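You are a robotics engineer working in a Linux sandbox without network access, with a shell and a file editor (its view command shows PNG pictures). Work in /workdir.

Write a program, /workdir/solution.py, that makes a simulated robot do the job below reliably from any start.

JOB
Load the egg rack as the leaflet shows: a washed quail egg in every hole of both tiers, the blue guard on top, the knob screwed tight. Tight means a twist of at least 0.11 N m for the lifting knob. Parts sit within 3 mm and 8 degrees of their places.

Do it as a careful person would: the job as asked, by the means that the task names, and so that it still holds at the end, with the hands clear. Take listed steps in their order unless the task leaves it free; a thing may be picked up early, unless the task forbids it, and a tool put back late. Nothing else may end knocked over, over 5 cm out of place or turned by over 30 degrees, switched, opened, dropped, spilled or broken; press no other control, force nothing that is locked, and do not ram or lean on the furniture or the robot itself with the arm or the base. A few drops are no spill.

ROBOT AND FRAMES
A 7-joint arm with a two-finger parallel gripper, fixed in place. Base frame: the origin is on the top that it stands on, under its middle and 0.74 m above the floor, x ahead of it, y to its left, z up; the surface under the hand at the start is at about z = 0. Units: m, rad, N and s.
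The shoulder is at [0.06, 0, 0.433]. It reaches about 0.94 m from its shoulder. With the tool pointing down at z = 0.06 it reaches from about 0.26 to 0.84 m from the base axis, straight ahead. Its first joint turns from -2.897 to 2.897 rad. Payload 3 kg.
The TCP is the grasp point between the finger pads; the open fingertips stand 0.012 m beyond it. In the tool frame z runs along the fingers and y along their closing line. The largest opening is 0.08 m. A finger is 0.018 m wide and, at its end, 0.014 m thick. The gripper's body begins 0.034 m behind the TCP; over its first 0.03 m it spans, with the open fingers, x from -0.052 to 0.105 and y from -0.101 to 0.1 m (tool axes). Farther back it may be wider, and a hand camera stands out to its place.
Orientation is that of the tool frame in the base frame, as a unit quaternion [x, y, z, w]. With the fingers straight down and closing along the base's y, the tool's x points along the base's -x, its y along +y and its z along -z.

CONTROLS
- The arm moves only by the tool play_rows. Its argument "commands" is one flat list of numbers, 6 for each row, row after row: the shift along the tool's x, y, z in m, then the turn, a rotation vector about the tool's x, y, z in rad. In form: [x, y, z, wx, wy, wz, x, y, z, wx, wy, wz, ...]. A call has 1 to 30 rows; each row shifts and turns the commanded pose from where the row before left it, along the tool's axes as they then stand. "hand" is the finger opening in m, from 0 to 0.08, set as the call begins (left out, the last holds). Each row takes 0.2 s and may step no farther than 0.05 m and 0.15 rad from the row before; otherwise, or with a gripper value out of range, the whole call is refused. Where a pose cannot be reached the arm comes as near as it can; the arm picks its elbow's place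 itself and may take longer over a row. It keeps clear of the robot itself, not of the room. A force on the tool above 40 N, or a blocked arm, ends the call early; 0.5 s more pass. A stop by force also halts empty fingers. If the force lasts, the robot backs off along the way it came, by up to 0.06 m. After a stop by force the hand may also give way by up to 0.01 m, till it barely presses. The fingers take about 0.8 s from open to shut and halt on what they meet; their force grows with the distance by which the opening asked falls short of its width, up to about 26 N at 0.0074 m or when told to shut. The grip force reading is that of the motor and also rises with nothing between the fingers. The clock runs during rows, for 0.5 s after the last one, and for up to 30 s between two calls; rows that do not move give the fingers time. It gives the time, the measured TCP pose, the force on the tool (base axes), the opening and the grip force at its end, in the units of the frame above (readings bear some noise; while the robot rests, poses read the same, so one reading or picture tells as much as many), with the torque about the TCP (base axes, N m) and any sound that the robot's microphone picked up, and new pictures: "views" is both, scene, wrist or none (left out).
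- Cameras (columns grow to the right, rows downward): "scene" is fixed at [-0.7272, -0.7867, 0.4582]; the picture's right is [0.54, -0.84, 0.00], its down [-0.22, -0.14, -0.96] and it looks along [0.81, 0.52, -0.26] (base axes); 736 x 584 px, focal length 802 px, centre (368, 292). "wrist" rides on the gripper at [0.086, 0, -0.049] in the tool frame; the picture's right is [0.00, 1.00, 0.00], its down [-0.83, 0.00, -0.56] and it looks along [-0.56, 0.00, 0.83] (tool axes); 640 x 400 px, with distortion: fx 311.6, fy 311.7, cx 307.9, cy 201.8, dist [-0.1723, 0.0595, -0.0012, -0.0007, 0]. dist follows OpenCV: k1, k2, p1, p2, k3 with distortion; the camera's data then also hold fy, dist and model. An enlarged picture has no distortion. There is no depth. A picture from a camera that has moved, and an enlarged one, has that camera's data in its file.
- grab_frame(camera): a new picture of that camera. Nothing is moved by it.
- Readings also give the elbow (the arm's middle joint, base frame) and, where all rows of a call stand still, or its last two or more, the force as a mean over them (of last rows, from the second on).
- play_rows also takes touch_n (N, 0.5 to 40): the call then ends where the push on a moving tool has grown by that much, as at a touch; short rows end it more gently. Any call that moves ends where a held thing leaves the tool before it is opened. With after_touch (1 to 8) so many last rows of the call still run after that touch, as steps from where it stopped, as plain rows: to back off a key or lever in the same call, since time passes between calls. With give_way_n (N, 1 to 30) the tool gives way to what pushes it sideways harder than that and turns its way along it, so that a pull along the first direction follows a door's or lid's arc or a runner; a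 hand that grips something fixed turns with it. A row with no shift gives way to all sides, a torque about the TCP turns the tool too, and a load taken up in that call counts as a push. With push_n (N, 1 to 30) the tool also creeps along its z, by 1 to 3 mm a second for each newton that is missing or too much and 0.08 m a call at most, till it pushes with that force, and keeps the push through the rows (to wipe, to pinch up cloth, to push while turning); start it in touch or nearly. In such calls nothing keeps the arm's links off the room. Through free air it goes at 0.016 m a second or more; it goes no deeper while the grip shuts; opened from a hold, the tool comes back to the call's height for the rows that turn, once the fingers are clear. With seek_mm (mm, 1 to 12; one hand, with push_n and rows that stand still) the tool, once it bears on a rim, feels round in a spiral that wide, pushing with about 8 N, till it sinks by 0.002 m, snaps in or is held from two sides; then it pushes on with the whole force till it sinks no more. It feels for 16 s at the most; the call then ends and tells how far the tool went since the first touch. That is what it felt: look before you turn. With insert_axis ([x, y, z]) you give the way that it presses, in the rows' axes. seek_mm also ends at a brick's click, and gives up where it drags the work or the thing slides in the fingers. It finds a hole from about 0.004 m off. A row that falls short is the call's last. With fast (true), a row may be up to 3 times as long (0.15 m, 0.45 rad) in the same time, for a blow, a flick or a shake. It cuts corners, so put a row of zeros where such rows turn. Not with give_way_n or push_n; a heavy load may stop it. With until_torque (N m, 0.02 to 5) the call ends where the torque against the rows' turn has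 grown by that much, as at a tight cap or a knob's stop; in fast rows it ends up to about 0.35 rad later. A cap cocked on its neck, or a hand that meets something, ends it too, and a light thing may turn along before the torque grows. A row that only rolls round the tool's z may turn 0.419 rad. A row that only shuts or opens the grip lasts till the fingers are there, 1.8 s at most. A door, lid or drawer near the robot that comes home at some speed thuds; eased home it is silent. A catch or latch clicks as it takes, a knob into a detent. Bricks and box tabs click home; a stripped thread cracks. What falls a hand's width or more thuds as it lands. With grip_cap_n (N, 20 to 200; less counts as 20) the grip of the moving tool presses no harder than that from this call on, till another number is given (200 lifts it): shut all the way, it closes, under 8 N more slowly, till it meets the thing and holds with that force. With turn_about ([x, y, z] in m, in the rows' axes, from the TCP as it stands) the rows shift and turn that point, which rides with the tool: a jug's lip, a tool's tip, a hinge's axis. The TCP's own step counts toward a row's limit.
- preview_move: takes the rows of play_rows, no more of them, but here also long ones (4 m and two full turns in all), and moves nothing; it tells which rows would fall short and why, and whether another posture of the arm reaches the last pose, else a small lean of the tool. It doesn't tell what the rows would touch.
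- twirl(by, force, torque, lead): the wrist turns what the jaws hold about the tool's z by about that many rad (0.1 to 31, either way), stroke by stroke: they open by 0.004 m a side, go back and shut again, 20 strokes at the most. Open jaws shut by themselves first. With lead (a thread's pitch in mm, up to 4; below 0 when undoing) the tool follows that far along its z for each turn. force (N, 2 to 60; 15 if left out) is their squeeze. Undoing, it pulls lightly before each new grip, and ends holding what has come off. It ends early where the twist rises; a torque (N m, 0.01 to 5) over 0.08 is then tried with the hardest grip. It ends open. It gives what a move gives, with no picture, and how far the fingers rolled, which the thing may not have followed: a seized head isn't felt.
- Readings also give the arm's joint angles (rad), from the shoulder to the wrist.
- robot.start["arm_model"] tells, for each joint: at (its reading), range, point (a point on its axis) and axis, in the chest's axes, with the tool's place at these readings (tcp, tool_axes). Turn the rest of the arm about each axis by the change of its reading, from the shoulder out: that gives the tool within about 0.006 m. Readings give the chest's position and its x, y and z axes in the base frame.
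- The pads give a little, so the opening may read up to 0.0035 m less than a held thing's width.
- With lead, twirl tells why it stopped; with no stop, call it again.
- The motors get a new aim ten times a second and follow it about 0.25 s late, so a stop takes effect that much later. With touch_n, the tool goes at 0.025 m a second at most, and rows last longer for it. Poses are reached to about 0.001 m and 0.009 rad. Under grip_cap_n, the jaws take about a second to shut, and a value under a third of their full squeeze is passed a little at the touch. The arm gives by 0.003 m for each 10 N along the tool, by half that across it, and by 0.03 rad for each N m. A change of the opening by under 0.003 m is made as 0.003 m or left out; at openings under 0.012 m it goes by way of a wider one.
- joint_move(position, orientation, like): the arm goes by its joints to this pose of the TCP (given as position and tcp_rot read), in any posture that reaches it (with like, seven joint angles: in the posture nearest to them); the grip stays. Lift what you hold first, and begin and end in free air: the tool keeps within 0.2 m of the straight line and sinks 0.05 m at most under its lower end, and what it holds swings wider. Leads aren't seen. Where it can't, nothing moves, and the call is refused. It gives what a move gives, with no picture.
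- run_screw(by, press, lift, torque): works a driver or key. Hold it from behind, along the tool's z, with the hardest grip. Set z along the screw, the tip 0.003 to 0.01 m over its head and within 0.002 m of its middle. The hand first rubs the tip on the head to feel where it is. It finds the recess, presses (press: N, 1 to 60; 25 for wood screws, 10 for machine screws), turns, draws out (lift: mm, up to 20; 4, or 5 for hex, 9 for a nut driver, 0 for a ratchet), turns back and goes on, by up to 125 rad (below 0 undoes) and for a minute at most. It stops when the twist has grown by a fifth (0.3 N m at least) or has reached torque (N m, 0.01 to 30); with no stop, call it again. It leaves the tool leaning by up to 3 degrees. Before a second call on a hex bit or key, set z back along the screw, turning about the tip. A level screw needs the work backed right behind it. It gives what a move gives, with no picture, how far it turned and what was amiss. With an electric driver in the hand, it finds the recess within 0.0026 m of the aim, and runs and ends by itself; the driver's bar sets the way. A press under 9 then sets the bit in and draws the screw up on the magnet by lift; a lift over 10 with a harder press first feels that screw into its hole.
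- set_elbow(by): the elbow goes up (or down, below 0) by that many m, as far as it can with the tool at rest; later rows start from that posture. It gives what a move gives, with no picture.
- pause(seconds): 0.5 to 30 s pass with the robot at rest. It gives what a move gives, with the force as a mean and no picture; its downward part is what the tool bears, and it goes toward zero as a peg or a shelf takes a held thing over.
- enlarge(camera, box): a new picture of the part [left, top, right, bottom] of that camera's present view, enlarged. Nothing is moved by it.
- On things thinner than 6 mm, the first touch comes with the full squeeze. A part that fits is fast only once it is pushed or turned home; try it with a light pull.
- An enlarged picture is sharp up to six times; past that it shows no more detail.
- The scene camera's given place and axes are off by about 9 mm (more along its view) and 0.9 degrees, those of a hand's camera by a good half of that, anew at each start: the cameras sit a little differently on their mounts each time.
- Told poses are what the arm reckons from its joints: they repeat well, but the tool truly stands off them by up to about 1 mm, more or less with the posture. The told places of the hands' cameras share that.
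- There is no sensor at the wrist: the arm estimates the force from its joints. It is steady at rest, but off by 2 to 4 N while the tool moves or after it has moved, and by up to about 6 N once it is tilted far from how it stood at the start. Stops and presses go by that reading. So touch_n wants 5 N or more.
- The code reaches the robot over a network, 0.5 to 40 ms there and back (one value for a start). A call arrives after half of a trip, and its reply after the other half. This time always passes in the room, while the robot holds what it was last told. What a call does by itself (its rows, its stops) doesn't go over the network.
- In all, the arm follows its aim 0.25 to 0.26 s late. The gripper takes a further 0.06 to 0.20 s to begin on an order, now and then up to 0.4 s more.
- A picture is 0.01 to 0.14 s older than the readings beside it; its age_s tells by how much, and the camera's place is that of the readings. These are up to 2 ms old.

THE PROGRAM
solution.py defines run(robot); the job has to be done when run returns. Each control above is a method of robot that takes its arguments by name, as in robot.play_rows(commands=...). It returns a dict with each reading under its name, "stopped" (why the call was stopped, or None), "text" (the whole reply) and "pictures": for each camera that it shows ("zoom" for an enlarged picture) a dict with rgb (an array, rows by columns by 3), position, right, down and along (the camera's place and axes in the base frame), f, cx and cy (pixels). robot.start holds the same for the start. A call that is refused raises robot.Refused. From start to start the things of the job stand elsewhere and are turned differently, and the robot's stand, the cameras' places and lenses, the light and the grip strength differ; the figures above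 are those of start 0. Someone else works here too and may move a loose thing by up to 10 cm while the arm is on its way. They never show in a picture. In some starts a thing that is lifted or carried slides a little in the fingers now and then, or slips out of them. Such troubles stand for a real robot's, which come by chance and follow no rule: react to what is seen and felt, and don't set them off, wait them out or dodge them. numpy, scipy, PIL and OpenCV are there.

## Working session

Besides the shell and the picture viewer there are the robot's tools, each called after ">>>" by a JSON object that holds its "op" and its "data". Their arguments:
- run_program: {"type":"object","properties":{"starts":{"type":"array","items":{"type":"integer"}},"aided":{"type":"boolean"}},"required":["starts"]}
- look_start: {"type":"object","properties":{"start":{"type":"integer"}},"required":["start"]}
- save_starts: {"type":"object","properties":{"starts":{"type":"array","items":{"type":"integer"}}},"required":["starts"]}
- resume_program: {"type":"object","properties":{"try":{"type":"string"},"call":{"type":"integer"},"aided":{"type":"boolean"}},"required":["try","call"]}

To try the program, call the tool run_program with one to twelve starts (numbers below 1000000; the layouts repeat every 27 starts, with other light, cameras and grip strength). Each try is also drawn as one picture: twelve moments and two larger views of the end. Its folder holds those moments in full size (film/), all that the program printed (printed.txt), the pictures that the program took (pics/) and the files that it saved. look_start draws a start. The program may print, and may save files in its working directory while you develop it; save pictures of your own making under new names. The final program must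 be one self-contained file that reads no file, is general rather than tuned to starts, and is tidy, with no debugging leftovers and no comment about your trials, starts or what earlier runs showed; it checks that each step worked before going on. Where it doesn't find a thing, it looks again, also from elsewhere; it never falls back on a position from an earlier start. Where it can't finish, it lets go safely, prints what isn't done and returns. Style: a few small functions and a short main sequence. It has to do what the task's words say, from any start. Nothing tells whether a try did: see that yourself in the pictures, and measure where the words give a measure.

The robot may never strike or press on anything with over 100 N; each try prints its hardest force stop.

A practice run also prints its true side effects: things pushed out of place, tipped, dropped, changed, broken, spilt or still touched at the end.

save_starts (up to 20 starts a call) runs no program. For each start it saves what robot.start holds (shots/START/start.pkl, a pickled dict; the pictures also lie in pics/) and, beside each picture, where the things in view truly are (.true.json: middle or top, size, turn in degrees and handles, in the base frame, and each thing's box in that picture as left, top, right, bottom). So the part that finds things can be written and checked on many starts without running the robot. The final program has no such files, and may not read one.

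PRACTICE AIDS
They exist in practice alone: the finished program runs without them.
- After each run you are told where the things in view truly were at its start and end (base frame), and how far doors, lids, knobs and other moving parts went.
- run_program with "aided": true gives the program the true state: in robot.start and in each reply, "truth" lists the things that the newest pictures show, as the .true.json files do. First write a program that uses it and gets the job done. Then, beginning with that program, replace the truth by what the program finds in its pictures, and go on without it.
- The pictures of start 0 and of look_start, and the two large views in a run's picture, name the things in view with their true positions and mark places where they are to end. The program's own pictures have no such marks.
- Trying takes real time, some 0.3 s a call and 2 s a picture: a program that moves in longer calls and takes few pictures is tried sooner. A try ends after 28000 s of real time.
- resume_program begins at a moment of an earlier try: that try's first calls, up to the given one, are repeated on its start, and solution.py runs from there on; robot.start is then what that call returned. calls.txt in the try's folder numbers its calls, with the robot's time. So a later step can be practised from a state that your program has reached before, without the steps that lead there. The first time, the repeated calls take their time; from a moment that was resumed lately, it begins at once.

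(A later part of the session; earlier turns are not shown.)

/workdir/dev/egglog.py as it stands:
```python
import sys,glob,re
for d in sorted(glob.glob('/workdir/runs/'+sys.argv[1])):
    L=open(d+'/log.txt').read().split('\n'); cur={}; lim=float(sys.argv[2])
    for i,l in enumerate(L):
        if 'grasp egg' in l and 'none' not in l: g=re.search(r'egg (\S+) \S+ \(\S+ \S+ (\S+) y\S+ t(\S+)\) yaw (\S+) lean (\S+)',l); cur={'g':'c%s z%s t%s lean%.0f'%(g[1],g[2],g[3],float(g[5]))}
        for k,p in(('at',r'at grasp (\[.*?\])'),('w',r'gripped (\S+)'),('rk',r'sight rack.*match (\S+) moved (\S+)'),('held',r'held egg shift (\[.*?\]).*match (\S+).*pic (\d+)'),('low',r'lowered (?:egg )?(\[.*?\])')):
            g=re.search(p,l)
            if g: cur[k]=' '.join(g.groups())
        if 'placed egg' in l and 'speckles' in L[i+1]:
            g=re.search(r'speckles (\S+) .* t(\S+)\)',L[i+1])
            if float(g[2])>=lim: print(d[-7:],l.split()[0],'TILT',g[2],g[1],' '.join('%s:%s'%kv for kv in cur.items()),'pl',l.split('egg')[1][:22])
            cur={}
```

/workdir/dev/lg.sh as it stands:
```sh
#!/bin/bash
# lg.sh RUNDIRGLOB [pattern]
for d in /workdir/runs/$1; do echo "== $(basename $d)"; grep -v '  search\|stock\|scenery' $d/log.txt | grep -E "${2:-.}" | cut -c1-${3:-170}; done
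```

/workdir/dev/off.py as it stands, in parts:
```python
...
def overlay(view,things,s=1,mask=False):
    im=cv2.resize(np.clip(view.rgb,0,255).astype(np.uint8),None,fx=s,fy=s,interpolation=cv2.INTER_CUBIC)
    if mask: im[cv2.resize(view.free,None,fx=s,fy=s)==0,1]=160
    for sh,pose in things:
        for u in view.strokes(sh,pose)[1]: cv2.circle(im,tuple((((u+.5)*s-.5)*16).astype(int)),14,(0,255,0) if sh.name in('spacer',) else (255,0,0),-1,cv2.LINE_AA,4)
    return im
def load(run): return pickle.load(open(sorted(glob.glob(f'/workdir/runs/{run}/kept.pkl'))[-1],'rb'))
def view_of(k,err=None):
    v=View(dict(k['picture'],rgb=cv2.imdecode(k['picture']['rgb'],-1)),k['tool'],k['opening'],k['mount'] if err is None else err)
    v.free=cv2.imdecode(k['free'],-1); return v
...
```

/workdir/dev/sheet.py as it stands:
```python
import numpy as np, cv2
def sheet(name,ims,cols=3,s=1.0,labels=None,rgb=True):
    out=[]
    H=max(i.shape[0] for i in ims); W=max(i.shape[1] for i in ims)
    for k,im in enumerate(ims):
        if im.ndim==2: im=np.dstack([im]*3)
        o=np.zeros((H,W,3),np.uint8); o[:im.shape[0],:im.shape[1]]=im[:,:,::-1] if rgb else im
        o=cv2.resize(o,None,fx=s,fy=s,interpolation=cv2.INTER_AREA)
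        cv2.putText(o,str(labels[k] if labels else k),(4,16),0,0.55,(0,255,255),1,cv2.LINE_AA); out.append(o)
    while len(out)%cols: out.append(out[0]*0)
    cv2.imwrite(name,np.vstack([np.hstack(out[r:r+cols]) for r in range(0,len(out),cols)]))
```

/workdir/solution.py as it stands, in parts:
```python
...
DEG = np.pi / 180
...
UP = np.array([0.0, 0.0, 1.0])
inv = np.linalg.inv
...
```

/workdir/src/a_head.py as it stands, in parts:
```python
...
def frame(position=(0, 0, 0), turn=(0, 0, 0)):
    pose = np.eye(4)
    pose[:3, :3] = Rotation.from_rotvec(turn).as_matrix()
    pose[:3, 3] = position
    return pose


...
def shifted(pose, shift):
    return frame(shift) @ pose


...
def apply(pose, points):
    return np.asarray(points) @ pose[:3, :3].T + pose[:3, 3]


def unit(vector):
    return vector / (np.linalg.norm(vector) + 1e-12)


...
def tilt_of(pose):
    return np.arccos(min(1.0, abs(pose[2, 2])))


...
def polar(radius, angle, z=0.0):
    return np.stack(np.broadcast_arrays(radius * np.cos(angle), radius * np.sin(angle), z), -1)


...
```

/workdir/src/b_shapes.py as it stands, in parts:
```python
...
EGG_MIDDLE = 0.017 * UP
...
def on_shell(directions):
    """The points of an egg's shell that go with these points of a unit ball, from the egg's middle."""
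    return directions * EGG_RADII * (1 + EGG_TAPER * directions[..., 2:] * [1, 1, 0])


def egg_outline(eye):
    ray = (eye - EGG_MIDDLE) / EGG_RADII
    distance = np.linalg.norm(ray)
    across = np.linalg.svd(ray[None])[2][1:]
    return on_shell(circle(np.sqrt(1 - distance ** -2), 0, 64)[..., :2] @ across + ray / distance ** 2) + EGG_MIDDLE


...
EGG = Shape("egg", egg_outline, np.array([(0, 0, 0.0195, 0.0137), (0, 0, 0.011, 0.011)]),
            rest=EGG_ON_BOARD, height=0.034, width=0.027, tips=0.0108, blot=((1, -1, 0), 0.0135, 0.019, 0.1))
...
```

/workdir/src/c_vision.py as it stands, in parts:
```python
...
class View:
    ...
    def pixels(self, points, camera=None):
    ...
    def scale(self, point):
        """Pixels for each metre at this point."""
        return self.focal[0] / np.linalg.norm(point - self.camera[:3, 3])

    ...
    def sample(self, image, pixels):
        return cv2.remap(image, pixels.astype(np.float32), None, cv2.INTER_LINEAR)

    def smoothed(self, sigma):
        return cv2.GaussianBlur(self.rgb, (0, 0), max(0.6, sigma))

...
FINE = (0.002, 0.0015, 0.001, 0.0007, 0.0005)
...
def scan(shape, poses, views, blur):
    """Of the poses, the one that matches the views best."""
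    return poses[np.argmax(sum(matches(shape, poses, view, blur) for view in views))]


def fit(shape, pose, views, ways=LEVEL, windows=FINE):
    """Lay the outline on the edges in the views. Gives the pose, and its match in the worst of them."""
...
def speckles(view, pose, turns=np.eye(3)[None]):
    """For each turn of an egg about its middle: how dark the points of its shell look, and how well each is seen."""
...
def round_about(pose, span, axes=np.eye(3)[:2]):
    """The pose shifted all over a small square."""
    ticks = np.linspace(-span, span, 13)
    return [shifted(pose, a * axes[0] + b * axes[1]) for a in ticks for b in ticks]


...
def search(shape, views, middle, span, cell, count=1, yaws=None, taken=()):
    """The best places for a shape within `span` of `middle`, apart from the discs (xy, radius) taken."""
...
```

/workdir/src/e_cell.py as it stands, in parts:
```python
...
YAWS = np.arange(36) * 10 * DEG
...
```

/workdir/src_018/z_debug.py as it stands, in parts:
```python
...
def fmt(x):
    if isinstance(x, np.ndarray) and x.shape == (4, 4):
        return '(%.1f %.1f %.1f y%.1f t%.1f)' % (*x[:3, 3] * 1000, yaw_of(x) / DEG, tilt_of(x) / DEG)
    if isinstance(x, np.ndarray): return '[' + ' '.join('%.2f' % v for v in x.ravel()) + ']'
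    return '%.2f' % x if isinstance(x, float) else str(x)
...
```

```bash
cd /workdir && dev/lg.sh '021_start*' '  twirl|lowered knob' 110 | cut -c1-100; ls runs/021_start52 runs/021_start52/film
```

```text
== 021_start29
924   lowered knob [0.26 0.61 9.13] [-1.20 -0.40 1.30]
926   twirl (368.2 129.9 150.8 y58.2 t3.8) 17.80 None
927   twirl (370.4 135.2 147.1 y57.0 t2.8) 33.51 None
928   twirl (371.3 133.3 146.3 y-100.6 t2.8) 37.14 the twist at the wrist rose to the torque asked f
== 021_start32
604   lowered knob [0.24 -0.40 0.60] [0.40 0.20 -0.20]
605   twirl (337.3 -141.9 151.1 y-0.5 t0.4) 15.71 None
606   twirl (337.9 -141.9 148.8 y-0.5 t0.8) 31.42 None
607   twirl (337.9 -141.4 148.3 y68.2 t1.1) 36.86 the twist at the wrist rose to the torque asked fo
== 021_start35
799   lowered knob [0.77 -0.45 0.53] [0.80 0.50 0.80]
800   twirl (327.3 -156.3 154.5 y-0.2 t1.3) 15.53 None
801   twirl (326.7 -156.1 151.2 y-0.8 t1.6) 31.24 None
802   twirl (326.8 -156.8 150.4 y62.7 t1.4) 36.69 the twist at the wrist rose to the torque asked fo
== 021_start41
607   lowered knob [-0.04 0.10 0.01] [0.20 0.90 -0.70]
608   twirl (369.0 103.6 154.5 y49.0 t0.3) 17.80 None
609   twirl (366.9 100.4 151.9 y47.9 t0.1) 33.51 None
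610   twirl (364.7 100.3 150.7 y-134.6 t0.4) 37.59 the twist at the wrist rose to the torque asked f
== 021_start42
828   lowered knob [-0.32 -0.11 0.03] [-3.50 -0.90 3.00]
829   twirl (343.8 -163.8 151.3 y-1.0 t0.3) 18.15 None
830   twirl (340.1 -162.4 150.5 y-1.8 t0.5) 33.86 None
831   twirl (338.5 -161.6 149.1 y148.8 t0.5) 37.07 the twist at the wrist rose to the torque asked f
== 021_start44
496   lowered knob [-0.63 0.08 0.08] [-0.90 1.60 1.00]
497   twirl (366.2 73.9 153.8 y39.0 t0.6) 16.06 None
498   twirl (364.0 71.4 148.7 y48.2 t0.1) 31.59 None
499   twirl (363.2 69.6 147.8 y108.7 t0.0) 37.03 the twist at the wrist rose to the torque asked for
== 021_start45
637   lowered knob [0.55 -0.32 5.18] [1.50 -2.10 -0.30]
639   twirl (390.5 221.0 150.4 y69.6 t0.5) 19.55 None
640   twirl (390.2 220.9 146.8 y68.4 t0.6) 35.26 None
641   twirl (390.1 221.2 146.3 y-175.8 t1.2) 37.19 the twist at the wrist rose to the torque asked f
== 021_start46
718   lowered knob [-0.00 -0.34 0.70] [-1.90 -2.60 0.70]
719   twirl (331.9 315.7 150.5 y79.3 t0.8) 17.45 None
720   twirl (331.9 315.9 147.4 y78.6 t0.4) 33.16 None
721   twirl (331.8 315.3 146.7 y-111.3 t0.4) 37.26 the twist at the wrist rose to the torque asked f
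== 021_start48
616   lowered knob [-0.98 0.85 4.43] [-0.20 -1.50 2.70]
618   twirl (326.3 331.1 150.6 y89.4 t0.7) 19.90 None
619   twirl (326.2 331.0 147.8 y88.5 t0.5) 35.60 None
620   twirl (326.1 331.5 147.4 y-139.1 t0.5) 37.12 the twist at the wrist rose to the torque asked f
== 021_start51
676   lowered knob [0.34 0.64 0.17] [-1.10 -0.80 2.10]
677   twirl (301.6 214.5 151.2 y69.1 t0.4) 18.33 None
678   twirl (298.2 210.5 147.9 y68.2 t0.7) 34.03 None
679   twirl (297.7 210.1 147.2 y-85.4 t1.0) 37.66 the twist at the wrist rose to the torque asked fo
== 021_start52
504   lowered knob [-0.41 -0.42 0.24] [1.10 0.20 2.10]
505   twirl (355.8 129.0 154.5 y124.5 t0.9) 5.76 the force on the tool passed its limit at 40 N (the
506   twirl (351.0 131.3 153.6 y54.5 t1.0) 22.69 None
507   twirl (349.1 129.6 153.2 y154.4 t1.1) 37.35 the twist at the wrist rose to the torque asked fo
== 021_start53
543   lowered knob [0.35 -0.62 0.21] [0.30 0.60 1.60]
544   twirl (389.5 126.9 152.3 y48.7 t0.5) 17.63 None
545   twirl (389.8 125.6 150.9 y48.4 t0.6) 33.34 None
546   twirl (390.1 125.5 149.5 y-133.6 t0.3) 37.44 the twist at the wrist rose to the torque asked f
runs/021_start52:
calls.txt
film
film.png
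kept.pkl
log.txt
pics
printed.txt
solution.py

runs/021_start52/film:
00_0s.png
01_32s.png
02_71s.png
03_93s.png
04_137s.png
05_175s.png
06_245s.png
07_305s.png
08_420s.png
09_519s.png
10_728s.png
11_807s.png
```

```bash
cd /workdir && cat > dev/skin3.py <<'EOF'
exec(open('/workdir/dev/off.py').read())
import os
M=pickle.load(open('/workdir/dev/mounts.pkl','rb'))
def log(*a): pass
def true(k,p):
    T=k['truth'] or []; T=T['things'] if isinstance(T,dict) else T
    T=[t for t in T if 'quail' in t['name'] and np.linalg.norm(t['centre']-apply(p,EGG_MIDDLE))<0.010]
    return T[0] if T else None
CASES=[]
for d in sorted(glob.glob('/workdir/runs/021*')):
    name=os.path.basename(d)
    K=pickle.load(open(d+'/kept.pkl','rb'))['kept']; m=M[name]
    for i,k in enumerate(K[:-1]):
        if k['held'] and k['held'][0]=='egg' and k['marks'] and k['marks'][0][0]=='egg':
            j=i-1
            while K[j]['held']: j-=1
            if not K[j]['marks'] or K[j]['marks'][0][0]!='egg': continue
            old=K[j]['marks'][0][1]
            if old[2,3]<0.015: first=j
            n=K[i+1]
            if n['held'] or not n['marks'] or n['marks'][0][0]!='egg': continue
            t=true(n,n['marks'][0][1])
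            if t and (t['tilt']>=9 or i%7==0):
                f=lambda k:{q:k[q] for q in('picture','tool','opening','mount','free','marks')}
                CASES.append((name,i+1,m,f(K[first]),f(n),t['tilt']))
pickle.dump(CASES,open('/workdir/dev/skincases.pkl','wb')); print(len(CASES))
EOF
python3 dev/skin3.py
cat > dev/skin4.py <<'EOF'
exec(open('/workdir/dev/off.py').read())
def log(*a): pass
def turned(pose, turn):
    middle = apply(pose, EGG_MIDDLE)
    return frame(middle, turn) @ frame(-middle) @ pose
def track(skin, view, pose, stages):
    for step, count in stages:
        ticks = np.arange(-count, count + 1) * step * DEG
        turns = np.stack(np.meshgrid(ticks, ticks, ticks[count - 2:count + 3]), -1).reshape(-1, 3)
        seen, weight = speckles(view, pose, Rotation.from_rotvec(turns).as_matrix())
        weight = weight * skin[1] + 1e-9
        a, b = (x - np.sum(x * weight, 1, keepdims=True) / weight.sum(1, keepdims=True) for x in (seen, skin[0]))
        scores = np.sum(a * b * weight, 1) / np.sqrt(np.sum(a * a * weight, 1) * np.sum(b * b * weight, 1) + 1e-9)
        pose = fit(EGG, turned(pose, turns[scores.argmax()]), [view], windows=FINE[2:])[0]
    return pose, scores.max(), weight[scores.argmax()].sum()
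ST=((4, 5), (1.5, 3), (1, 3), (0.5, 3), (0.5, 3))
for name,i,m,a,b,t in pickle.load(open('/workdir/dev/skincases.pkl','rb')):
    v=view_of(a,m); p=a['marks'][0][1]; p=fit(EGG,scan(EGG,round_about(p,0.004),[v],0.0005),[v])[0]; skin=speckles(v,p)
    v=view_of(b,m); p=b['marks'][0][1]; p,mt=fit(EGG,scan(EGG,round_about(p,0.003),[v],0.0005),[v])
    t0=time.time(); q,s,w=track(skin,v,p,ST); t1=time.time()
    R=[]
    if t>=15 or i%3==0:
        for turn in polar(np.array([[30],[55]])*DEG,YAWS[::4]).reshape(-1,3):
            R.append(track(skin,v,fit(EGG,turned(p,turn),[v])[0],ST[:2]))
        R.sort(key=lambda r:-r[1])
    print(name[-2:],i,'true',t,'match %.2f'%mt,'tilt %.1f score %.2f w %.0f'%(tilt_of(q)/DEG,s,w),'|',' '.join('%.0f:%.2f:%.0f'%(tilt_of(r[0])/DEG,r[1],r[2]) for r in R[:5]),'%.1f %.1f'%(t1-t0,time.time()-t1))
EOF
python3 dev/skin4.py
```

```text
40
29 41 true 16 match 0.70 tilt 13.7 score 0.83 w 263 | 12:0.87:267 14:0.84:263 15:0.84:259 14:0.83:263 2:0.80:287 0.5 4.1
29 46 true 11 match 0.83 tilt 11.0 score 0.80 w 269 |  0.4 0.0
29 63 true 11 match 0.80 tilt 11.0 score 0.93 w 273 | 11:0.93:272 12:0.93:271 12:0.93:271 11:0.92:274 10:0.90:276 0.4 4.2
29 77 true 14 match 0.80 tilt 12.8 score 0.94 w 247 |  0.4 0.0
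29 103 true 21 match 0.68 tilt 21.7 score 0.73 w 208 | 22:0.74:209 22:0.73:208 21:0.73:210 17:0.67:221 28:0.63:188 0.4 4.1
29 108 true 44 match 0.65 tilt 20.0 score 0.35 w 229 | 46:0.95:130 46:0.95:131 46:0.94:130 41:0.92:146 47:0.87:129 0.4 4.2
29 113 true 80 match 0.64 tilt 33.7 score 0.37 w 177 | 79:0.82:52 69:0.73:78 79:0.68:70 79:0.63:67 67:0.49:81 0.4 4.2
29 129 true 92 match 0.68 tilt 3.2 score 0.65 w 287 | 11:0.67:283 8:0.66:281 7:0.65:288 7:0.65:286 2:0.64:286 0.4 4.1
29 148 true 13 match 0.74 tilt 13.5 score 0.90 w 247 |  0.4 0.0
29 162 true 0 match 0.80 tilt 0.5 score 0.93 w 286 | 5:0.93:285 1:0.92:284 8:0.92:285 7:0.91:287 2:0.91:285 0.4 4.3
32 43 true 2 match 0.83 tilt 3.7 score 0.78 w 286 |  0.4 0.0
32 92 true 3 match 0.75 tilt 4.6 score 0.93 w 286 |  0.4 0.0
35 50 true 5 match 0.80 tilt 4.7 score 0.91 w 278 |  0.4 0.0
35 64 true 1 match 0.81 tilt 1.1 score 0.90 w 283 |  0.4 0.0
35 99 true 1 match 0.78 tilt 0.5 score 0.89 w 230 | 1:0.89:230 2:0.89:233 5:0.88:245 4:0.88:240 6:0.87:247 0.4 4.3
35 120 true 2 match 0.82 tilt 3.0 score 0.92 w 283 | 3:0.92:283 3:0.91:283 5:0.91:284 5:0.91:286 8:0.89:288 0.4 5.0
35 128 true 9 match 0.75 tilt 10.8 score 0.95 w 283 |  0.6 0.0
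41 29 true 2 match 0.80 tilt 2.9 score 0.96 w 284 |  0.5 0.0
41 71 true 4 match 0.78 tilt 5.0 score 0.94 w 278 |  0.5 0.0
42 91 true 12 match 0.76 tilt 12.4 score 0.92 w 286 |  0.5 0.0
42 134 true 2 match 0.69 tilt 2.7 score 0.68 w 282 |  0.5 0.0
44 29 true 1 match 0.81 tilt 2.2 score 0.95 w 284 |  0.5 0.0
44 57 true 3 match 0.80 tilt 2.9 score 0.58 w 280 | 4:0.58:281 4:0.58:283 3:0.56:280 5:0.56:281 6:0.56:284 0.5 4.7
45 43 true 6 match 0.81 tilt 2.6 score 0.57 w 283 |  0.5 0.0
45 85 true 3 match 0.71 tilt 3.8 score 0.80 w 287 |  0.5 0.0
45 97 true 17 match 0.68 tilt 17.5 score 0.84 w 258 | 25:0.90:236 18:0.85:255 18:0.84:258 17:0.83:258 18:0.78:256 0.4 5.0
46 29 true 3 match 0.82 tilt 3.6 score 0.67 w 284 |  0.4 0.0
48 29 true 3 match 0.81 tilt 3.0 score 0.86 w 287 |  0.4 0.0
48 37 true 10 match 0.82 tilt 10.6 score 0.84 w 273 |  0.4 0.0
48 50 true 2 match 0.81 tilt 2.1 score 0.93 w 287 |  0.4 0.0
48 71 true 4 match 0.83 tilt 2.2 score 0.94 w 158 |  0.5 0.0
48 92 true 6 match 0.80 tilt 6.5 score 0.96 w 285 |  0.5 0.0
51 43 true 3 match 0.81 tilt 2.5 score 0.73 w 283 |  0.5 0.0
51 71 true 1 match 0.76 tilt 1.6 score 0.88 w 277 |  0.5 0.0
51 92 true 3 match 0.79 tilt 3.8 score 0.73 w 234 |  0.5 0.0
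52 29 true 2 match 0.76 tilt 0.5 score 0.84 w 287 |  0.5 0.0
52 57 true 4 match 0.81 tilt 1.8 score 0.82 w 276 | 83:0.83:27 4:0.82:274 3:0.82:279 3:0.81:280 4:0.81:272 0.5 5.1
53 29 true 1 match 0.78 tilt 1.4 score 0.88 w 287 |  0.5 0.0
53 57 true 0 match 0.76 tilt 2.5 score 0.97 w 279 | 3:0.97:277 2:0.97:279 4:0.97:281 4:0.96:282 5:0.96:284 0.4 4.9
53 78 true 1 match 0.76 tilt 1.8 score 0.95 w 284 | 2:0.95:284 4:0.94:284 3:0.94:285 3:0.94:283 5:0.94:287 0.4 4.7
```

```bash
cd /workdir && cat > /tmp/b.py <<'EOF'
exec(open('/workdir/dev/off.py').read())
ims=[]
for name,i,m,a,b,t in pickle.load(open('/workdir/dev/skincases.pkl','rb')):
    if (name[-2:],i) in (('44',57),('45',43),('46',29),('29',129),('42',134)):
        for k in (a,b):
            v=view_of(k,m); p=k['marks'][0][1]; c=v.pixels(apply(p,EGG_MIDDLE)); r=int(v.scale(apply(p,EGG_MIDDLE))*0.02)
            im=cv2.getRectSubPix(np.clip(v.rgb,0,255).astype(np.uint8),(2*r,2*r),tuple(map(float,c)))
            ims.append(cv2.resize(im,(240,240),interpolation=cv2.INTER_CUBIC))
        print(name,i,t)
cv2.imwrite('/workdir/v/a.png',np.vstack([np.hstack(ims[0::2]),np.hstack(ims[1::2])])[...,::-1])
EOF
python3 /tmp/b.py; dev/lg.sh '021_start4[456]' 'speckles 0.[4-7]' 100
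```

```text
021_start29 129 92
021_start42 134 2
021_start44 57 3
021_start45 43 6
021_start46 29 3
== 021_start44
320   speckles 0.58 (325.7 85.5 68.0 y67.9 t2.9)
== 021_start45
126   speckles 0.51 (347.0 212.4 19.0 y97.6 t3.7)
132   speckles 0.41 (346.7 212.7 19.0 y97.6 t3.1)
155   speckles 0.46 (346.5 212.7 19.0 y99.5 t1.0)
206   speckles 0.68 (362.2 257.1 19.1 y119.4 t5.3)
211   speckles 0.65 (362.4 257.2 19.1 y119.4 t5.3)
234   speckles 0.57 (361.7 256.9 19.0 y120.5 t2.6)
412   speckles 0.79 (344.8 211.1 68.1 y62.3 t7.1)
417   speckles 0.72 (344.5 210.9 68.2 y62.8 t7.8)
515   speckles 0.60 (421.4 186.9 68.0 y179.5 t0.5)
540   speckles 0.73 (406.1 264.7 68.0 y20.0 t2.1)
570   speckles 0.59 (439.4 230.5 68.7 y13.7 t16.5)
== 021_start46
154   speckles 0.68 (341.1 270.2 19.0 y-170.9 t3.6)
159   speckles 0.74 (340.9 270.0 19.0 y-171.4 t3.9)
182   speckles 0.70 (340.6 270.9 19.0 y-170.5 t1.4)
310   speckles 0.64 (366.8 346.2 19.0 y-8.5 t2.5)
409   speckles 0.48 (297.3 285.5 68.1 y171.0 t4.6)
414   speckles 0.42 (297.4 285.3 68.1 y170.0 t5.1)
437   speckles 0.44 (295.9 286.4 68.0 y172.5 t4.1)
442   speckles 0.54 (295.9 286.7 68.0 y173.0 t3.3)
465   speckles 0.63 (294.8 287.9 68.0 y170.5 t3.1)
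621   speckles 0.44 (327.6 361.3 68.0 y90.5 t1.8)
```

View /workdir/v/a.png

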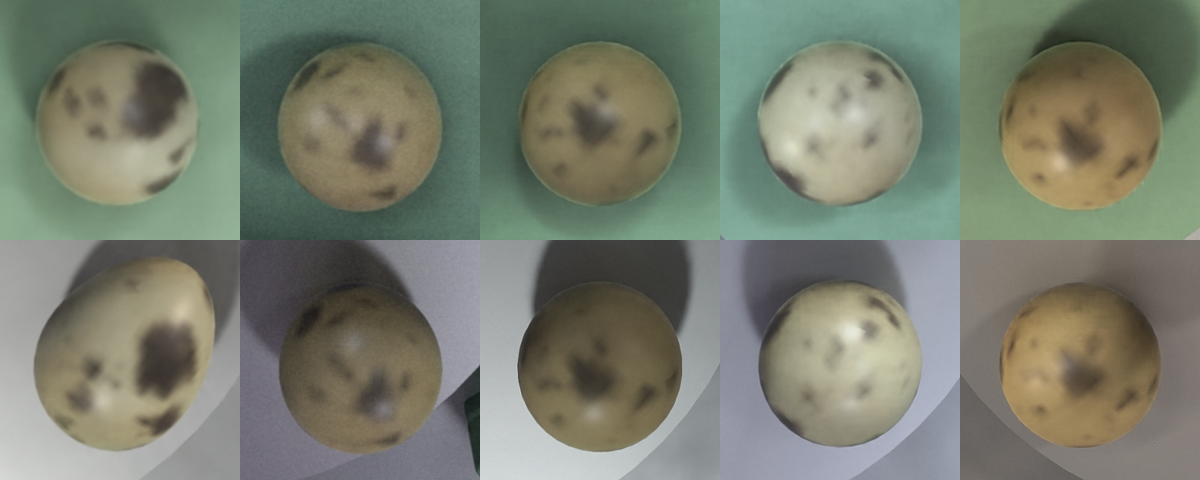

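```bash
cd /workdir && sed -i 's/if t and (t\[.tilt.\]>=9 or i%7==0):/if t:/' dev/skin3.py && python3 dev/skin3.py && cat > dev/skin5.py <<'EOF'
exec(open('/workdir/dev/off.py').read())
import os
def log(*a): pass
def turned(pose, turn):
    middle = apply(pose, EGG_MIDDLE)
    return frame(middle, turn) @ frame(-middle) @ pose
heights = np.linspace(-1, 1, 1500)
DIRS = polar(np.sqrt(1 - heights ** 2), np.arange(1500) * 2.4, heights)
def image_old(view,pose):
    middle=apply(pose,EGG_MIDDLE)
    fine, coarse = (view.smoothed(blur * view.scale(middle))[..., 0] + 8 for blur in (0.0004, 0.0025))
    return np.clip(np.log(fine/coarse),-0.4,0.1)
def image_new(view,pose,top=0.03,low=-0.15,sig=0.0025,clip=0.0,fb=0.0004,ch=0):
    scale=view.scale(apply(pose,EGG_MIDDLE))
    rim=view.pixels(apply(pose,egg_outline(apply(inv(pose),view.camera[:3,3]))[:,0]))
    rim=rim.mean(0)+0.92*(rim-rim.mean(0))
    shell=cv2.fillConvexPoly(np.zeros(view.free.shape,np.float32),rim.astype(np.int32),1)*view.free
    fine=view.smoothed(fb*scale)
    fine=np.log((fine[...,0] if ch==0 else fine[...,0]-ch*fine[...,2]).clip(0)+8)
    blur=lambda x:cv2.GaussianBlur(x,(0,0),sig*scale)
    norm=blur(shell)+1e-6
    coarse=blur(fine*shell)/norm
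    for _ in range(2): coarse=blur(np.clip(fine,coarse+low,coarse+top)*shell)/norm
    return np.clip(fine-coarse,-0.4,clip)*shell
def speck(view,img,pose,turns=np.eye(3)[None],f0=0.45):
    middle, turns = apply(pose, EGG_MIDDLE), (turns @ pose[:3, :3]).transpose(0, 2, 1)
    pixels = view.pixels(on_shell(DIRS) @ turns + middle)
    facing = DIRS @ turns @ unit(view.camera[:3, 3] - middle)
    return view.sample(img,pixels), np.clip((facing - f0) * 4, 0, 1) * view.sample(view.free, pixels)
def track(skin, view, img, pose, stages,f0):
    for step, count in stages:
        ticks = np.arange(-count, count + 1) * step * DEG
        turns = np.stack(np.meshgrid(ticks, ticks, ticks[count - 2:count + 3]), -1).reshape(-1, 3)
        seen, weight = speck(view, img, pose, Rotation.from_rotvec(turns).as_matrix(),f0)
        weight = weight * skin[1] + 1e-9
        a, b = (x - np.sum(x * weight, 1, keepdims=True) / weight.sum(1, keepdims=True) for x in (seen, skin[0]))
        scores = np.sum(a * b * weight, 1) / np.sqrt(np.sum(a * a * weight, 1) * np.sum(b * b * weight, 1) + 1e-9)
        pose = fit(EGG, turned(pose, turns[scores.argmax()]), [view], windows=FINE[2:])[0]
    return pose, scores.max(), weight[scores.argmax()].sum()
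ST=((4, 5), (1.5, 3), (1, 3), (0.5, 3), (0.5, 3))
if __name__=='__main__' and len(sys.argv)>1:
  V=eval(sys.argv[1]); R={k:[] for k in V}
  for name,i,m,a,b,t in pickle.load(open('/workdir/dev/skincases.pkl','rb')):
    if t>25: continue
    va=view_of(a,m); p=a['marks'][0][1]; pa=fit(EGG,scan(EGG,round_about(p,0.004),[va],0.0005),[va])[0]
    vb=view_of(b,m); p=b['marks'][0][1]; pb,mt=fit(EGG,scan(EGG,round_about(p,0.003),[vb],0.0005),[vb])
    for k,kw in V.items():
        kw=dict(kw); f0=kw.pop('f0',0.45); f=image_old if k=='old' else (lambda v,p:image_new(v,p,**kw))
        q,s,w=track(speck(va,f(va,pa),pa,f0=f0),vb,f(vb,pb),pb,ST,f0)
        R[k].append((t,tilt_of(q)/DEG,s,int(name[-2:]),i))
  for k in V:
    r=np.array(R[k]); e=r[:,1]-r[:,0]
    print(k,'n',len(r),'bias %.2f rms %.2f'%(e.mean(),np.sqrt((e**2).mean())),'score pct',np.percentile(r[:,2],[0,2,10,50]),'worst',[(int(x[3]),int(x[4]),int(x[0]),round(x[1],1),round(x[2],2)) for x in r[np.argsort(-abs(e))[:6]].tolist()])
EOF
export OMP_NUM_THREADS=1; (timeout 560 python3 dev/skin5.py "{'old':{},'new':{}}" > /tmp/o1 2>&1 &  timeout 560 python3 dev/skin5.py "{'clip':dict(clip=-0.04),'sig':dict(sig=0.004,clip=-0.04)}" > /tmp/o2 2>&1; wait); cat /tmp/o1 /tmp/o2
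```

```text
200
old n 197 bias 0.21 rms 1.08 score pct [0.42 0.48 0.69 0.88] worst [(51, 103, 1, 5.0, 0.98), (46, 100, 5, 1.5, 0.84), (45, 43, 6, 2.6, 0.57), (42, 121, 8, 4.8, 0.75), (45, 38, 2, 5.0, 0.68), (53, 57, 0, 2.5, 0.97)]
new n 197 bias 0.17 rms 1.23 score pct [0.57 0.71 0.8  0.91] worst [(45, 43, 6, 2.1, 0.73), (53, 57, 0, 3.8, 0.95), (29, 148, 13, 9.8, 0.83), (51, 92, 3, 6.0, 0.57), (46, 100, 5, 2.0, 0.96), (29, 87, 3, 0.0, 0.91)]
clip n 197 bias 0.22 rms 1.43 score pct [0.63 0.69 0.78 0.91] worst [(51, 92, 3, 10.6, 0.68), (29, 148, 13, 9.1, 0.83), (45, 43, 6, 2.1, 0.69), (53, 57, 0, 3.8, 0.94), (48, 71, 4, 0.7, 0.87), (46, 100, 5, 2.0, 0.96)]
sig n 197 bias 0.23 rms 1.49 score pct [0.45 0.62 0.72 0.9 ] worst [(51, 92, 3, 11.3, 0.69), (48, 83, 6, 1.8, 0.72), (32, 80, 1, 5.2, 0.7), (41, 82, 2, 6.1, 0.78), (45, 43, 6, 2.2, 0.63), (29, 103, 21, 24.5, 0.72)]
```

```bash
cd /workdir && cat > /tmp/b.py <<'EOF'
sys_argv=[]
import sys; sys.argv=sys.argv[:1]
exec(open('/workdir/dev/skin5.py').read())
ims=[]
for name,i,m,a,b,t in pickle.load(open('/workdir/dev/skincases.pkl','rb')):
    if (name[-2:],i) in (('53',57),('45',43),('46',100),('51',103),('51',92)):
        va=view_of(a,m); p=a['marks'][0][1]; pa,ma=fit(EGG,scan(EGG,round_about(p,0.004),[va],0.0005),[va])
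        vb=view_of(b,m); p=b['marks'][0][1]; pb,mt=fit(EGG,scan(EGG,round_about(p,0.003),[vb],0.0005),[vb])
        q,s,w=track(speck(va,image_new(va,pa),pa),vb,image_new(vb,pb),pb,ST,0.45)
        for v,p in ((va,pa),(vb,q)):
            c=v.pixels(apply(p,EGG_MIDDLE)); r=int(v.scale(apply(p,EGG_MIDDLE))*0.017)
            im=cv2.getRectSubPix(overlay(v,[(EGG,p)]),(2*r,2*r),tuple(map(float,c)))
            ims.append(cv2.resize(im,(300,300),interpolation=cv2.INTER_CUBIC))
            print('  zenith %.0f'%np.degrees(np.arccos(unit(v.camera[:3,3]-apply(p,EGG_MIDDLE))[2])),'px/mm %.1f'%(r/17),end='')
        print(name,i,t,fmt(q),q[:2,2]/DEG,s,ma,mt)
cv2.imwrite('/workdir/v/a.png',np.vstack([np.hstack(ims[0::2]),np.hstack(ims[1::2])])[...,::-1])
EOF
python3 /tmp/b.py
```

```text
  zenith 13 px/mm 4.8  zenith 18 px/mm 7.2021_start45 43 6 (362.0 257.6 19.0 y121.0 t2.1) [ 1.54 -1.45] 0.726384403235809 0.7867003311851813 0.8149323427966184
  zenith 23 px/mm 4.9  zenith 23 px/mm 7.4021_start46 100 5 (289.9 334.5 68.0 y99.0 t2.0) [ 2.   -0.01] 0.9587589392500484 0.7880452064406592 0.801426071216833
  zenith 5 px/mm 4.7  zenith 24 px/mm 7.3021_start51 92 3 (336.4 248.6 68.1 y-64.5 t6.0) [ 2.28 -5.55] 0.5674463764299451 0.79571154947396 0.7926721621493286
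  zenith 5 px/mm 4.8  zenith 18 px/mm 7.0021_start51 103 1 (337.9 247.4 68.0 y10.0 t3.1) [-0.51 -3.01] 0.910053999899917 0.7992999888645665 0.8213653036239661
  zenith 13 px/mm 4.8  zenith 23 px/mm 7.4021_start53 57 0 (354.9 95.9 68.0 y-131.0 t3.8) [1.43 3.54] 0.9456865431520194 0.7507366343014976 0.761772027713885
```

View /workdir/v/a.png

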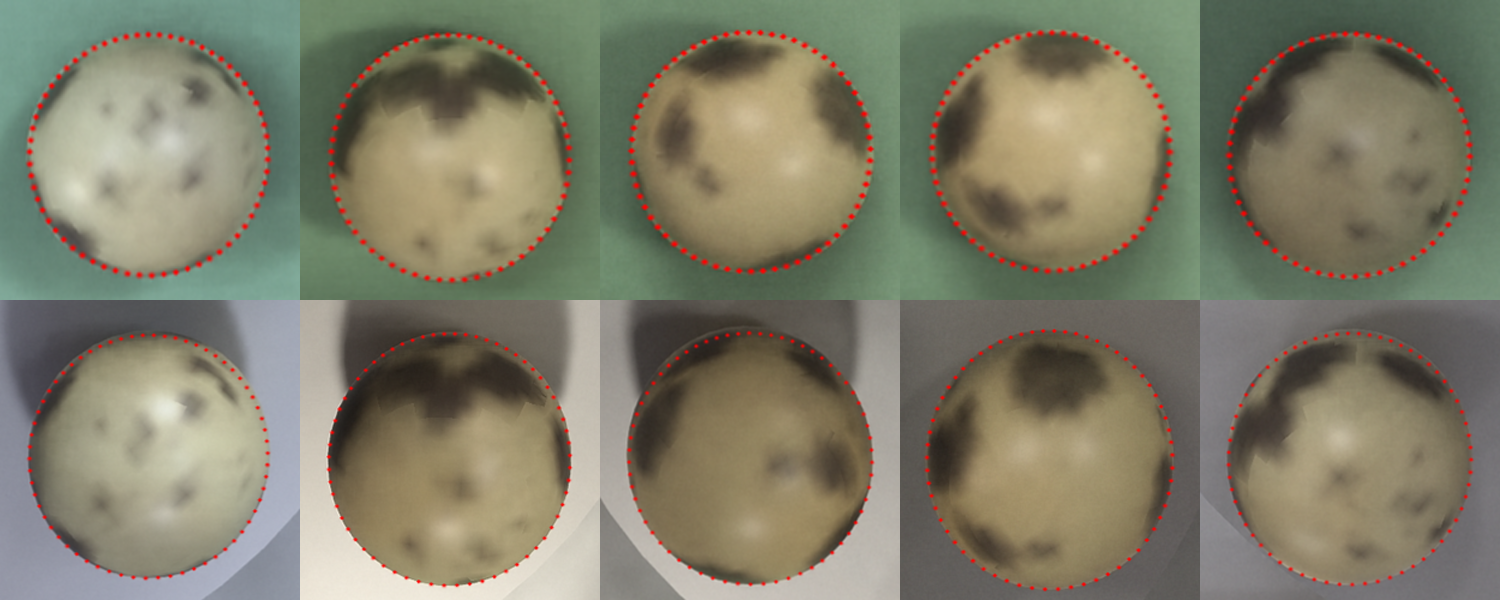

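```bash
cd /workdir && python3 - <<'EOF'
s=open('dev/skin5.py').read()
s=s.replace("def track(skin, view, img, pose, stages,f0):","def track(skin, view, img, pose, stages,f0,ny=2):")
s=s.replace("ticks[count - 2:count + 3]","ticks[count - ny:count + ny + 1]*YS")
s=s.replace("ST=((4","YS=1\nST=((4")
s=s.replace("f0=kw.pop('f0',0.45); f=image_old if k=='old'","f0=kw.pop('f0',0.45); ny=kw.pop('ny',2); YS=kw.pop('ys',1); f=image_old if k.startswith('old')")
s=s.replace("pb,ST,f0)","pb,ST,f0,ny)")
open('dev/skin5.py','w').write(s)
EOF
export OMP_NUM_THREADS=1; (timeout 560 python3 dev/skin5.py "{'old0':dict(ny=0),'new0':dict(ny=0),'new0c':dict(ny=0,clip=0.03),'old1':dict(ny=1,ys=0.4),'new1':dict(ny=1,ys=0.4,clip=0.03)}" > /tmp/o1 2>&1 &  timeout 560 python3 dev/skin5.py "{'f3':dict(ny=1,ys=0.4,clip=0.03,f0=0.3),'f6':dict(ny=1,ys=0.4,clip=0.03,f0=0.55),'s15':dict(ny=1,ys=0.4,clip=0.05,top=0.05,sig=0.0015),'lin':dict(ny=1,ys=0.4,clip=0.1,top=1,low=-1)}" > /tmp/o2 2>&1; wait); cat /tmp/o1 /tmp/o2
```

```text
old0 n 197 bias 0.24 rms 1.14 score pct [0.42 0.48 0.68 0.87] worst [(42, 121, 8, 3.5, 0.74), (51, 103, 1, 4.5, 0.98), (46, 100, 5, 1.5, 0.84), (45, 38, 2, 5.0, 0.68), (45, 43, 6, 3.0, 0.57), (41, 66, 4, 6.7, 0.86)]
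new0 n 197 bias 0.13 rms 1.27 score pct [0.59 0.71 0.79 0.91] worst [(45, 43, 6, 2.1, 0.73), (53, 57, 0, 3.8, 0.94), (42, 121, 8, 4.3, 0.88), (46, 100, 5, 1.6, 0.95), (35, 107, 0, 3.4, 0.89), (41, 66, 4, 7.1, 0.83)]
new0c n 197 bias 0.12 rms 1.24 score pct [0.58 0.71 0.8  0.91] worst [(53, 57, 0, 3.8, 0.94), (45, 43, 6, 2.2, 0.75), (42, 121, 8, 4.3, 0.89), (46, 100, 5, 1.6, 0.95), (35, 107, 0, 3.4, 0.9), (41, 66, 4, 7.1, 0.82)]
old1 n 197 bias 0.21 rms 1.11 score pct [0.42 0.48 0.69 0.88] worst [(51, 103, 1, 5.0, 0.98), (45, 38, 2, 5.7, 0.68), (46, 100, 5, 1.5, 0.84), (45, 43, 6, 2.5, 0.57), (42, 121, 8, 4.8, 0.75), (29, 41, 16, 13.3, 0.83)]
new1 n 197 bias 0.19 rms 1.19 score pct [0.57 0.71 0.8  0.91] worst [(45, 43, 6, 1.5, 0.75), (53, 57, 0, 3.8, 0.95), (51, 92, 3, 6.2, 0.57), (35, 107, 0, 3.0, 0.93), (46, 100, 5, 2.1, 0.96), (45, 38, 2, 4.6, 0.86)]
f3 n 197 bias 0.60 rms 1.96 score pct [0.27 0.62 0.73 0.86] worst [(32, 80, 1, 7.6, 0.69), (51, 92, 3, 9.5, 0.27), (53, 57, 0, 6.3, 0.87), (46, 117, 3, 7.8, 0.82), (42, 112, 3, 7.8, 0.82), (46, 112, 4, 8.6, 0.79)]
f6 n 197 bias 0.17 rms 1.02 score pct [0.65 0.76 0.83 0.94] worst [(48, 71, 4, 0.7, 0.94), (53, 57, 0, 3.2, 0.97), (41, 66, 4, 6.7, 0.94), (51, 103, 1, 3.5, 0.94), (46, 100, 5, 2.5, 0.96), (45, 38, 2, 4.5, 0.91)]
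s15 n 197 bias 0.31 rms 1.20 score pct [0.51 0.75 0.82 0.91] worst [(51, 92, 3, 8.3, 0.51), (53, 57, 0, 3.8, 0.94), (51, 103, 1, 4.5, 0.93), (46, 117, 3, 6.3, 0.85), (35, 107, 0, 3.2, 0.89), (51, 97, 8, 10.7, 0.81)]
lin n 197 bias 0.22 rms 1.16 score pct [0.51 0.75 0.81 0.92] worst [(45, 43, 6, 1.5, 0.75), (51, 92, 3, 6.7, 0.51), (53, 57, 0, 3.4, 0.96), (51, 103, 1, 4.0, 0.94), (46, 117, 3, 5.9, 0.87), (35, 107, 0, 2.7, 0.92)]
```

```bash
cd /workdir && python3 - <<'EOF'
s=open('dev/skin5.py').read()
s=s.replace("YS=kw.pop('ys',1);","YS=kw.pop('ys',1); SC=np.array(kw.pop('sc',(1,1,1))); RAMP=kw.pop('ramp',4);")
s=s.replace("on_shell(DIRS) @ turns","on_shell(DIRS)*SC @ turns").replace("(facing - f0) * 4","(facing - f0) * RAMP").replace("YS=1\n","YS=1; SC=1; RAMP=4\n")
open('dev/skin5.py','w').write(s)
EOF
export OMP_NUM_THREADS=1; B="ny=1,ys=0.5,clip=0.03"; (timeout 560 python3 dev/skin5.py "{'f65':dict($B,f0=0.65),'f75':dict($B,f0=0.75),'f6r':dict($B,f0=0.6,ramp=2.5),'old6':dict(ny=1,ys=0.5,f0=0.6)}" > /tmp/o1 2>&1 &  timeout 560 python3 dev/skin5.py "{'z+':dict($B,f0=0.6,sc=(1,1,1.04)),'z-':dict($B,f0=0.6,sc=(1,1,0.96)),'xy+':dict($B,f0=0.6,sc=(1.04,1.04,1)),'xy-':dict($B,f0=0.6,sc=(.96,.96,1))}" > /tmp/o2 2>&1; wait); cat /tmp/o1 /tmp/o2
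```

```text
f65 n 197 bias 0.32 rms 1.04 score pct [0.65 0.77 0.85 0.95] worst [(48, 71, 4, 1.1, 0.96), (41, 82, 2, 4.8, 0.9), (53, 57, 0, 2.7, 0.97), (51, 38, 5, 7.7, 0.69), (51, 43, 3, 5.6, 0.74), (51, 103, 1, 3.5, 0.95)]
f75 n 197 bias 0.85 rms 3.22 score pct [0.66 0.72 0.84 0.95] worst [(53, 65, 1, 24.8, 0.74), (52, 77, 1, 22.9, 0.8), (46, 117, 3, 22.2, 0.72), (42, 138, 2, 20.7, 0.72), (51, 38, 5, 10.0, 0.67), (51, 43, 3, 7.2, 0.68)]
f6r n 197 bias 0.27 rms 1.06 score pct [0.67 0.74 0.85 0.95] worst [(51, 38, 5, 9.1, 0.67), (51, 43, 3, 6.1, 0.71), (53, 57, 0, 2.9, 0.97), (48, 71, 4, 1.1, 0.96), (51, 103, 1, 3.5, 0.94), (32, 92, 3, 5.5, 0.97)]
old6 n 197 bias 0.26 rms 0.98 score pct [0.61 0.72 0.82 0.92] worst [(51, 103, 1, 4.5, 0.98), (46, 100, 5, 2.1, 0.91), (42, 121, 8, 5.4, 0.83), (32, 92, 3, 5.5, 0.97), (46, 95, 2, 4.3, 0.92), (42, 116, 2, 4.1, 0.88)]
z+ n 197 bias 0.23 rms 1.03 score pct [0.69 0.75 0.84 0.95] worst [(53, 57, 0, 3.2, 0.97), (29, 148, 13, 10.1, 0.9), (32, 92, 3, 5.5, 0.97), (35, 107, 0, 2.5, 0.96), (41, 82, 2, 4.3, 0.88), (42, 38, 0, 2.2, 0.91)]
z- n 197 bias 0.32 rms 1.02 score pct [0.65 0.75 0.84 0.95] worst [(51, 103, 1, 4.0, 0.94), (29, 103, 21, 23.9, 0.83), (53, 57, 0, 2.7, 0.97), (32, 92, 3, 5.5, 0.98), (41, 66, 4, 6.3, 0.96), (29, 87, 3, 0.7, 0.94)]
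xy+ n 197 bias 0.19 rms 1.07 score pct [0.6  0.77 0.83 0.94] worst [(53, 57, 0, 3.2, 0.97), (41, 82, 2, 5.0, 0.85), (29, 41, 16, 13.2, 0.93), (35, 107, 0, 2.5, 0.96), (48, 71, 4, 1.5, 0.93), (46, 100, 5, 2.5, 0.96)]
xy- n 197 bias 0.33 rms 1.00 score pct [0.67 0.77 0.86 0.95] worst [(41, 82, 2, 4.8, 0.89), (48, 71, 4, 1.4, 0.97), (51, 38, 5, 7.6, 0.72), (32, 92, 3, 5.5, 0.97), (51, 103, 1, 3.5, 0.94), (41, 76, 4, 6.4, 0.97)]
```

```bash
cd /workdir && cat > /tmp/b.py <<'EOF'
import sys; sys.argv=sys.argv[:1]
exec(open('/workdir/dev/skin5.py').read())
W=np.diag([0.02,0.02,0,0.3,0.3,0])[[0,1,3,4]]
D=[]
for name,i,m,a,b,t in pickle.load(open('/workdir/dev/skincases.pkl','rb')):
    vb=view_of(b,m); p=b['marks'][0][1]; pb,mt=fit(EGG,scan(EGG,round_about(p,0.003),[vb],0.0005),[vb])
    t0=time.time()
    G=[shifted(turned(pb,turn),s) for turn in polar(np.array([[35],[60],[85]])*DEG,YAWS[::3]).reshape(-1,3) for s in [0*UP,*polar(0.0015,YAWS[::6])]]
    q,mq=fit(EGG,scan(EGG,G,[vb],0.0005),[vb],W)
    D.append((t,mt,mq,tilt_of(q)/DEG))
    if t>=12 or mq>mt+0.01: print(name[-2:],i,t,'%.2f %.2f tilt %.0f'%(mt,mq,tilt_of(q)/DEG),'%.1fs'%(time.time()-t0))
D=np.array(D); print(np.percentile(D[D[:,0]<12,1],[0,2,10,50]),np.percentile((D[:,2]-D[:,1])[D[:,0]<12],[50,90,98,100]))
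EOF
python3 /tmp/b.py
```

```text
29 41 16 0.70 0.79 tilt 54 0.1s
29 59 2 0.73 0.79 tilt 21 0.1s
29 77 14 0.80 0.80 tilt 36 0.1s
29 82 5 0.81 0.82 tilt 42 0.1s
29 103 21 0.68 0.82 tilt 21 0.1s
29 108 44 0.65 0.75 tilt 36 0.1s
29 113 80 0.64 0.66 tilt 90 0.1s
29 129 92 0.68 0.70 tilt 34 0.1s
29 136 1 0.77 0.78 tilt 41 0.1s
29 140 2 0.77 0.78 tilt 35 0.1s
29 148 13 0.74 0.80 tilt 10 0.1s
29 153 6 0.76 0.78 tilt 53 0.1s
32 67 4 0.78 0.79 tilt 22 0.1s
32 72 3 0.75 0.77 tilt 25 0.1s
32 80 1 0.79 0.81 tilt 30 0.1s
35 50 5 0.80 0.83 tilt 21 0.1s
35 77 7 0.80 0.82 tilt 28 0.1s
35 82 3 0.78 0.80 tilt 24 0.1s
35 111 6 0.67 0.71 tilt 31 0.1s
41 82 2 0.74 0.77 tilt 22 0.1s
42 51 6 0.71 0.73 tilt 36 0.1s
42 56 3 0.72 0.75 tilt 32 0.1s
42 91 12 0.76 0.75 tilt 30 0.1s
42 116 2 0.74 0.76 tilt 18 0.1s
42 121 8 0.69 0.76 tilt 25 0.1s
42 130 1 0.67 0.69 tilt 7 0.1s
42 134 2 0.69 0.74 tilt 29 0.1s
44 29 1 0.81 0.82 tilt 25 0.1s
44 61 1 0.78 0.80 tilt 36 0.1s
44 65 1 0.71 0.79 tilt 20 0.1s
45 43 6 0.81 0.83 tilt 34 0.1s
45 56 2 0.77 0.80 tilt 21 0.1s
45 85 3 0.71 0.73 tilt 14 0.1s
45 97 17 0.68 0.73 tilt 22 0.1s
46 82 3 0.67 0.69 tilt 7 0.1s
46 95 2 0.72 0.76 tilt 38 0.1s
48 33 2 0.81 0.82 tilt 29 0.1s
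48 62 3 0.67 0.71 tilt 17 0.1s
51 38 5 0.77 0.81 tilt 37 0.1s
52 29 2 0.76 0.78 tilt 36 0.1s
52 73 3 0.69 0.77 tilt 22 0.1s
53 57 0 0.76 0.77 tilt 30 0.1s
53 82 6 0.72 0.75 tilt 16 0.1s
[0.65 0.67 0.72 0.8 ] [-0.    0.02  0.05  0.08]
```

```bash
cd /workdir && python3 dev/egglog.py '021*' 0 | python3 -c "
import sys,re,numpy as np
R=[]
for l in sys.stdin:
    g=re.search(r'TILT (\S+) (\S+).*low:\[(\S+) (\S+) (\S+)\]',l)
    if g: R.append((l[:12],float(g[1]),float(g[2]),*map(float,g.groups()[2:])))
A=np.array([r[1:] for r in R])
for lo,hi in ((-9,-.7),(-.7,-.3),(-.3,0),(0,.3),(.3,.6),(.6,1),(1,1.4),(1.4,9)):
    s=A[(A[:,4]>=lo)&(A[:,4]<hi)]; print(lo,hi,len(s),np.sort(s[:,0]).round().astype(int).tolist())
lat=np.hypot(A[:,2],A[:,3])
for lo,hi in ((0,.3),(.3,.6),(.6,.9),(.9,1.2),(1.2,9)):
    s=A[(lat>=lo)&(lat<hi)]; print('lat',lo,hi,len(s),np.sort(s[:,0]).round().astype(int).tolist())
"
```

```text
-9 -0.7 6 [0, 1, 2, 2, 4, 11]
-0.7 -0.3 45 [0, 0, 0, 0, 0, 1, 1, 1, 1, 1, 1, 1, 1, 1, 2, 2, 2, 2, 2, 2, 2, 2, 2, 2, 2, 2, 2, 2, 2, 2, 3, 3, 3, 4, 4, 4, 4, 4, 5, 5, 5, 6, 6, 14, 33]
-0.3 0 48 [0, 0, 0, 0, 0, 0, 1, 1, 1, 1, 1, 1, 1, 1, 2, 2, 2, 2, 2, 2, 2, 2, 2, 2, 2, 2, 2, 2, 2, 2, 2, 2, 3, 3, 3, 3, 3, 3, 4, 4, 4, 4, 5, 5, 5, 6, 7, 22]
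0 0.3 48 [0, 0, 1, 1, 1, 1, 1, 1, 1, 1, 1, 1, 1, 1, 1, 1, 1, 1, 2, 2, 2, 2, 2, 2, 2, 2, 2, 2, 2, 3, 3, 3, 3, 3, 3, 3, 3, 3, 3, 4, 4, 4, 4, 4, 5, 6, 13, 14]
0.3 0.6 27 [1, 1, 1, 1, 1, 2, 2, 2, 2, 2, 2, 2, 2, 3, 3, 3, 4, 4, 4, 4, 4, 5, 6, 6, 7, 11, 21]
0.6 1 14 [0, 0, 2, 2, 3, 3, 4, 5, 5, 5, 5, 7, 10, 12]
1 1.4 5 [3, 3, 3, 4, 6]
1.4 9 7 [0, 3, 6, 8, 10, 11, 18]
lat 0 0.3 45 [0, 0, 0, 0, 1, 1, 1, 1, 1, 1, 1, 1, 1, 1, 1, 2, 2, 2, 2, 2, 2, 2, 2, 2, 2, 2, 2, 2, 3, 3, 3, 3, 4, 4, 4, 4, 4, 4, 4, 5, 5, 6, 7, 10, 14]
lat 0.3 0.6 85 [0, 0, 0, 0, 0, 1, 1, 1, 1, 1, 1, 1, 1, 1, 1, 1, 1, 1, 1, 1, 1, 1, 1, 2, 2, 2, 2, 2, 2, 2, 2, 2, 2, 2, 2, 2, 2, 2, 2, 2, 2, 2, 2, 2, 2, 2, 2, 3, 3, 3, 3, 3, 3, 3, 3, 3, 3, 3, 3, 4, 4, 4, 4, 4, 4, 4, 5, 5, 5, 5, 5, 6, 6, 6, 6, 6, 7, 8, 11, 11, 12, 13, 14, 18, 21]
lat 0.6 0.9 42 [0, 0, 0, 0, 0, 1, 1, 1, 1, 1, 1, 1, 1, 2, 2, 2, 2, 2, 2, 2, 2, 2, 3, 3, 3, 3, 3, 3, 4, 4, 4, 4, 4, 4, 4, 5, 5, 5, 7, 10, 22, 33]
lat 0.9 1.2 19 [0, 1, 1, 2, 2, 2, 2, 2, 2, 2, 2, 3, 3, 3, 3, 3, 5, 6, 6]
lat 1.2 9 9 [0, 0, 2, 2, 2, 3, 4, 5, 11]
```

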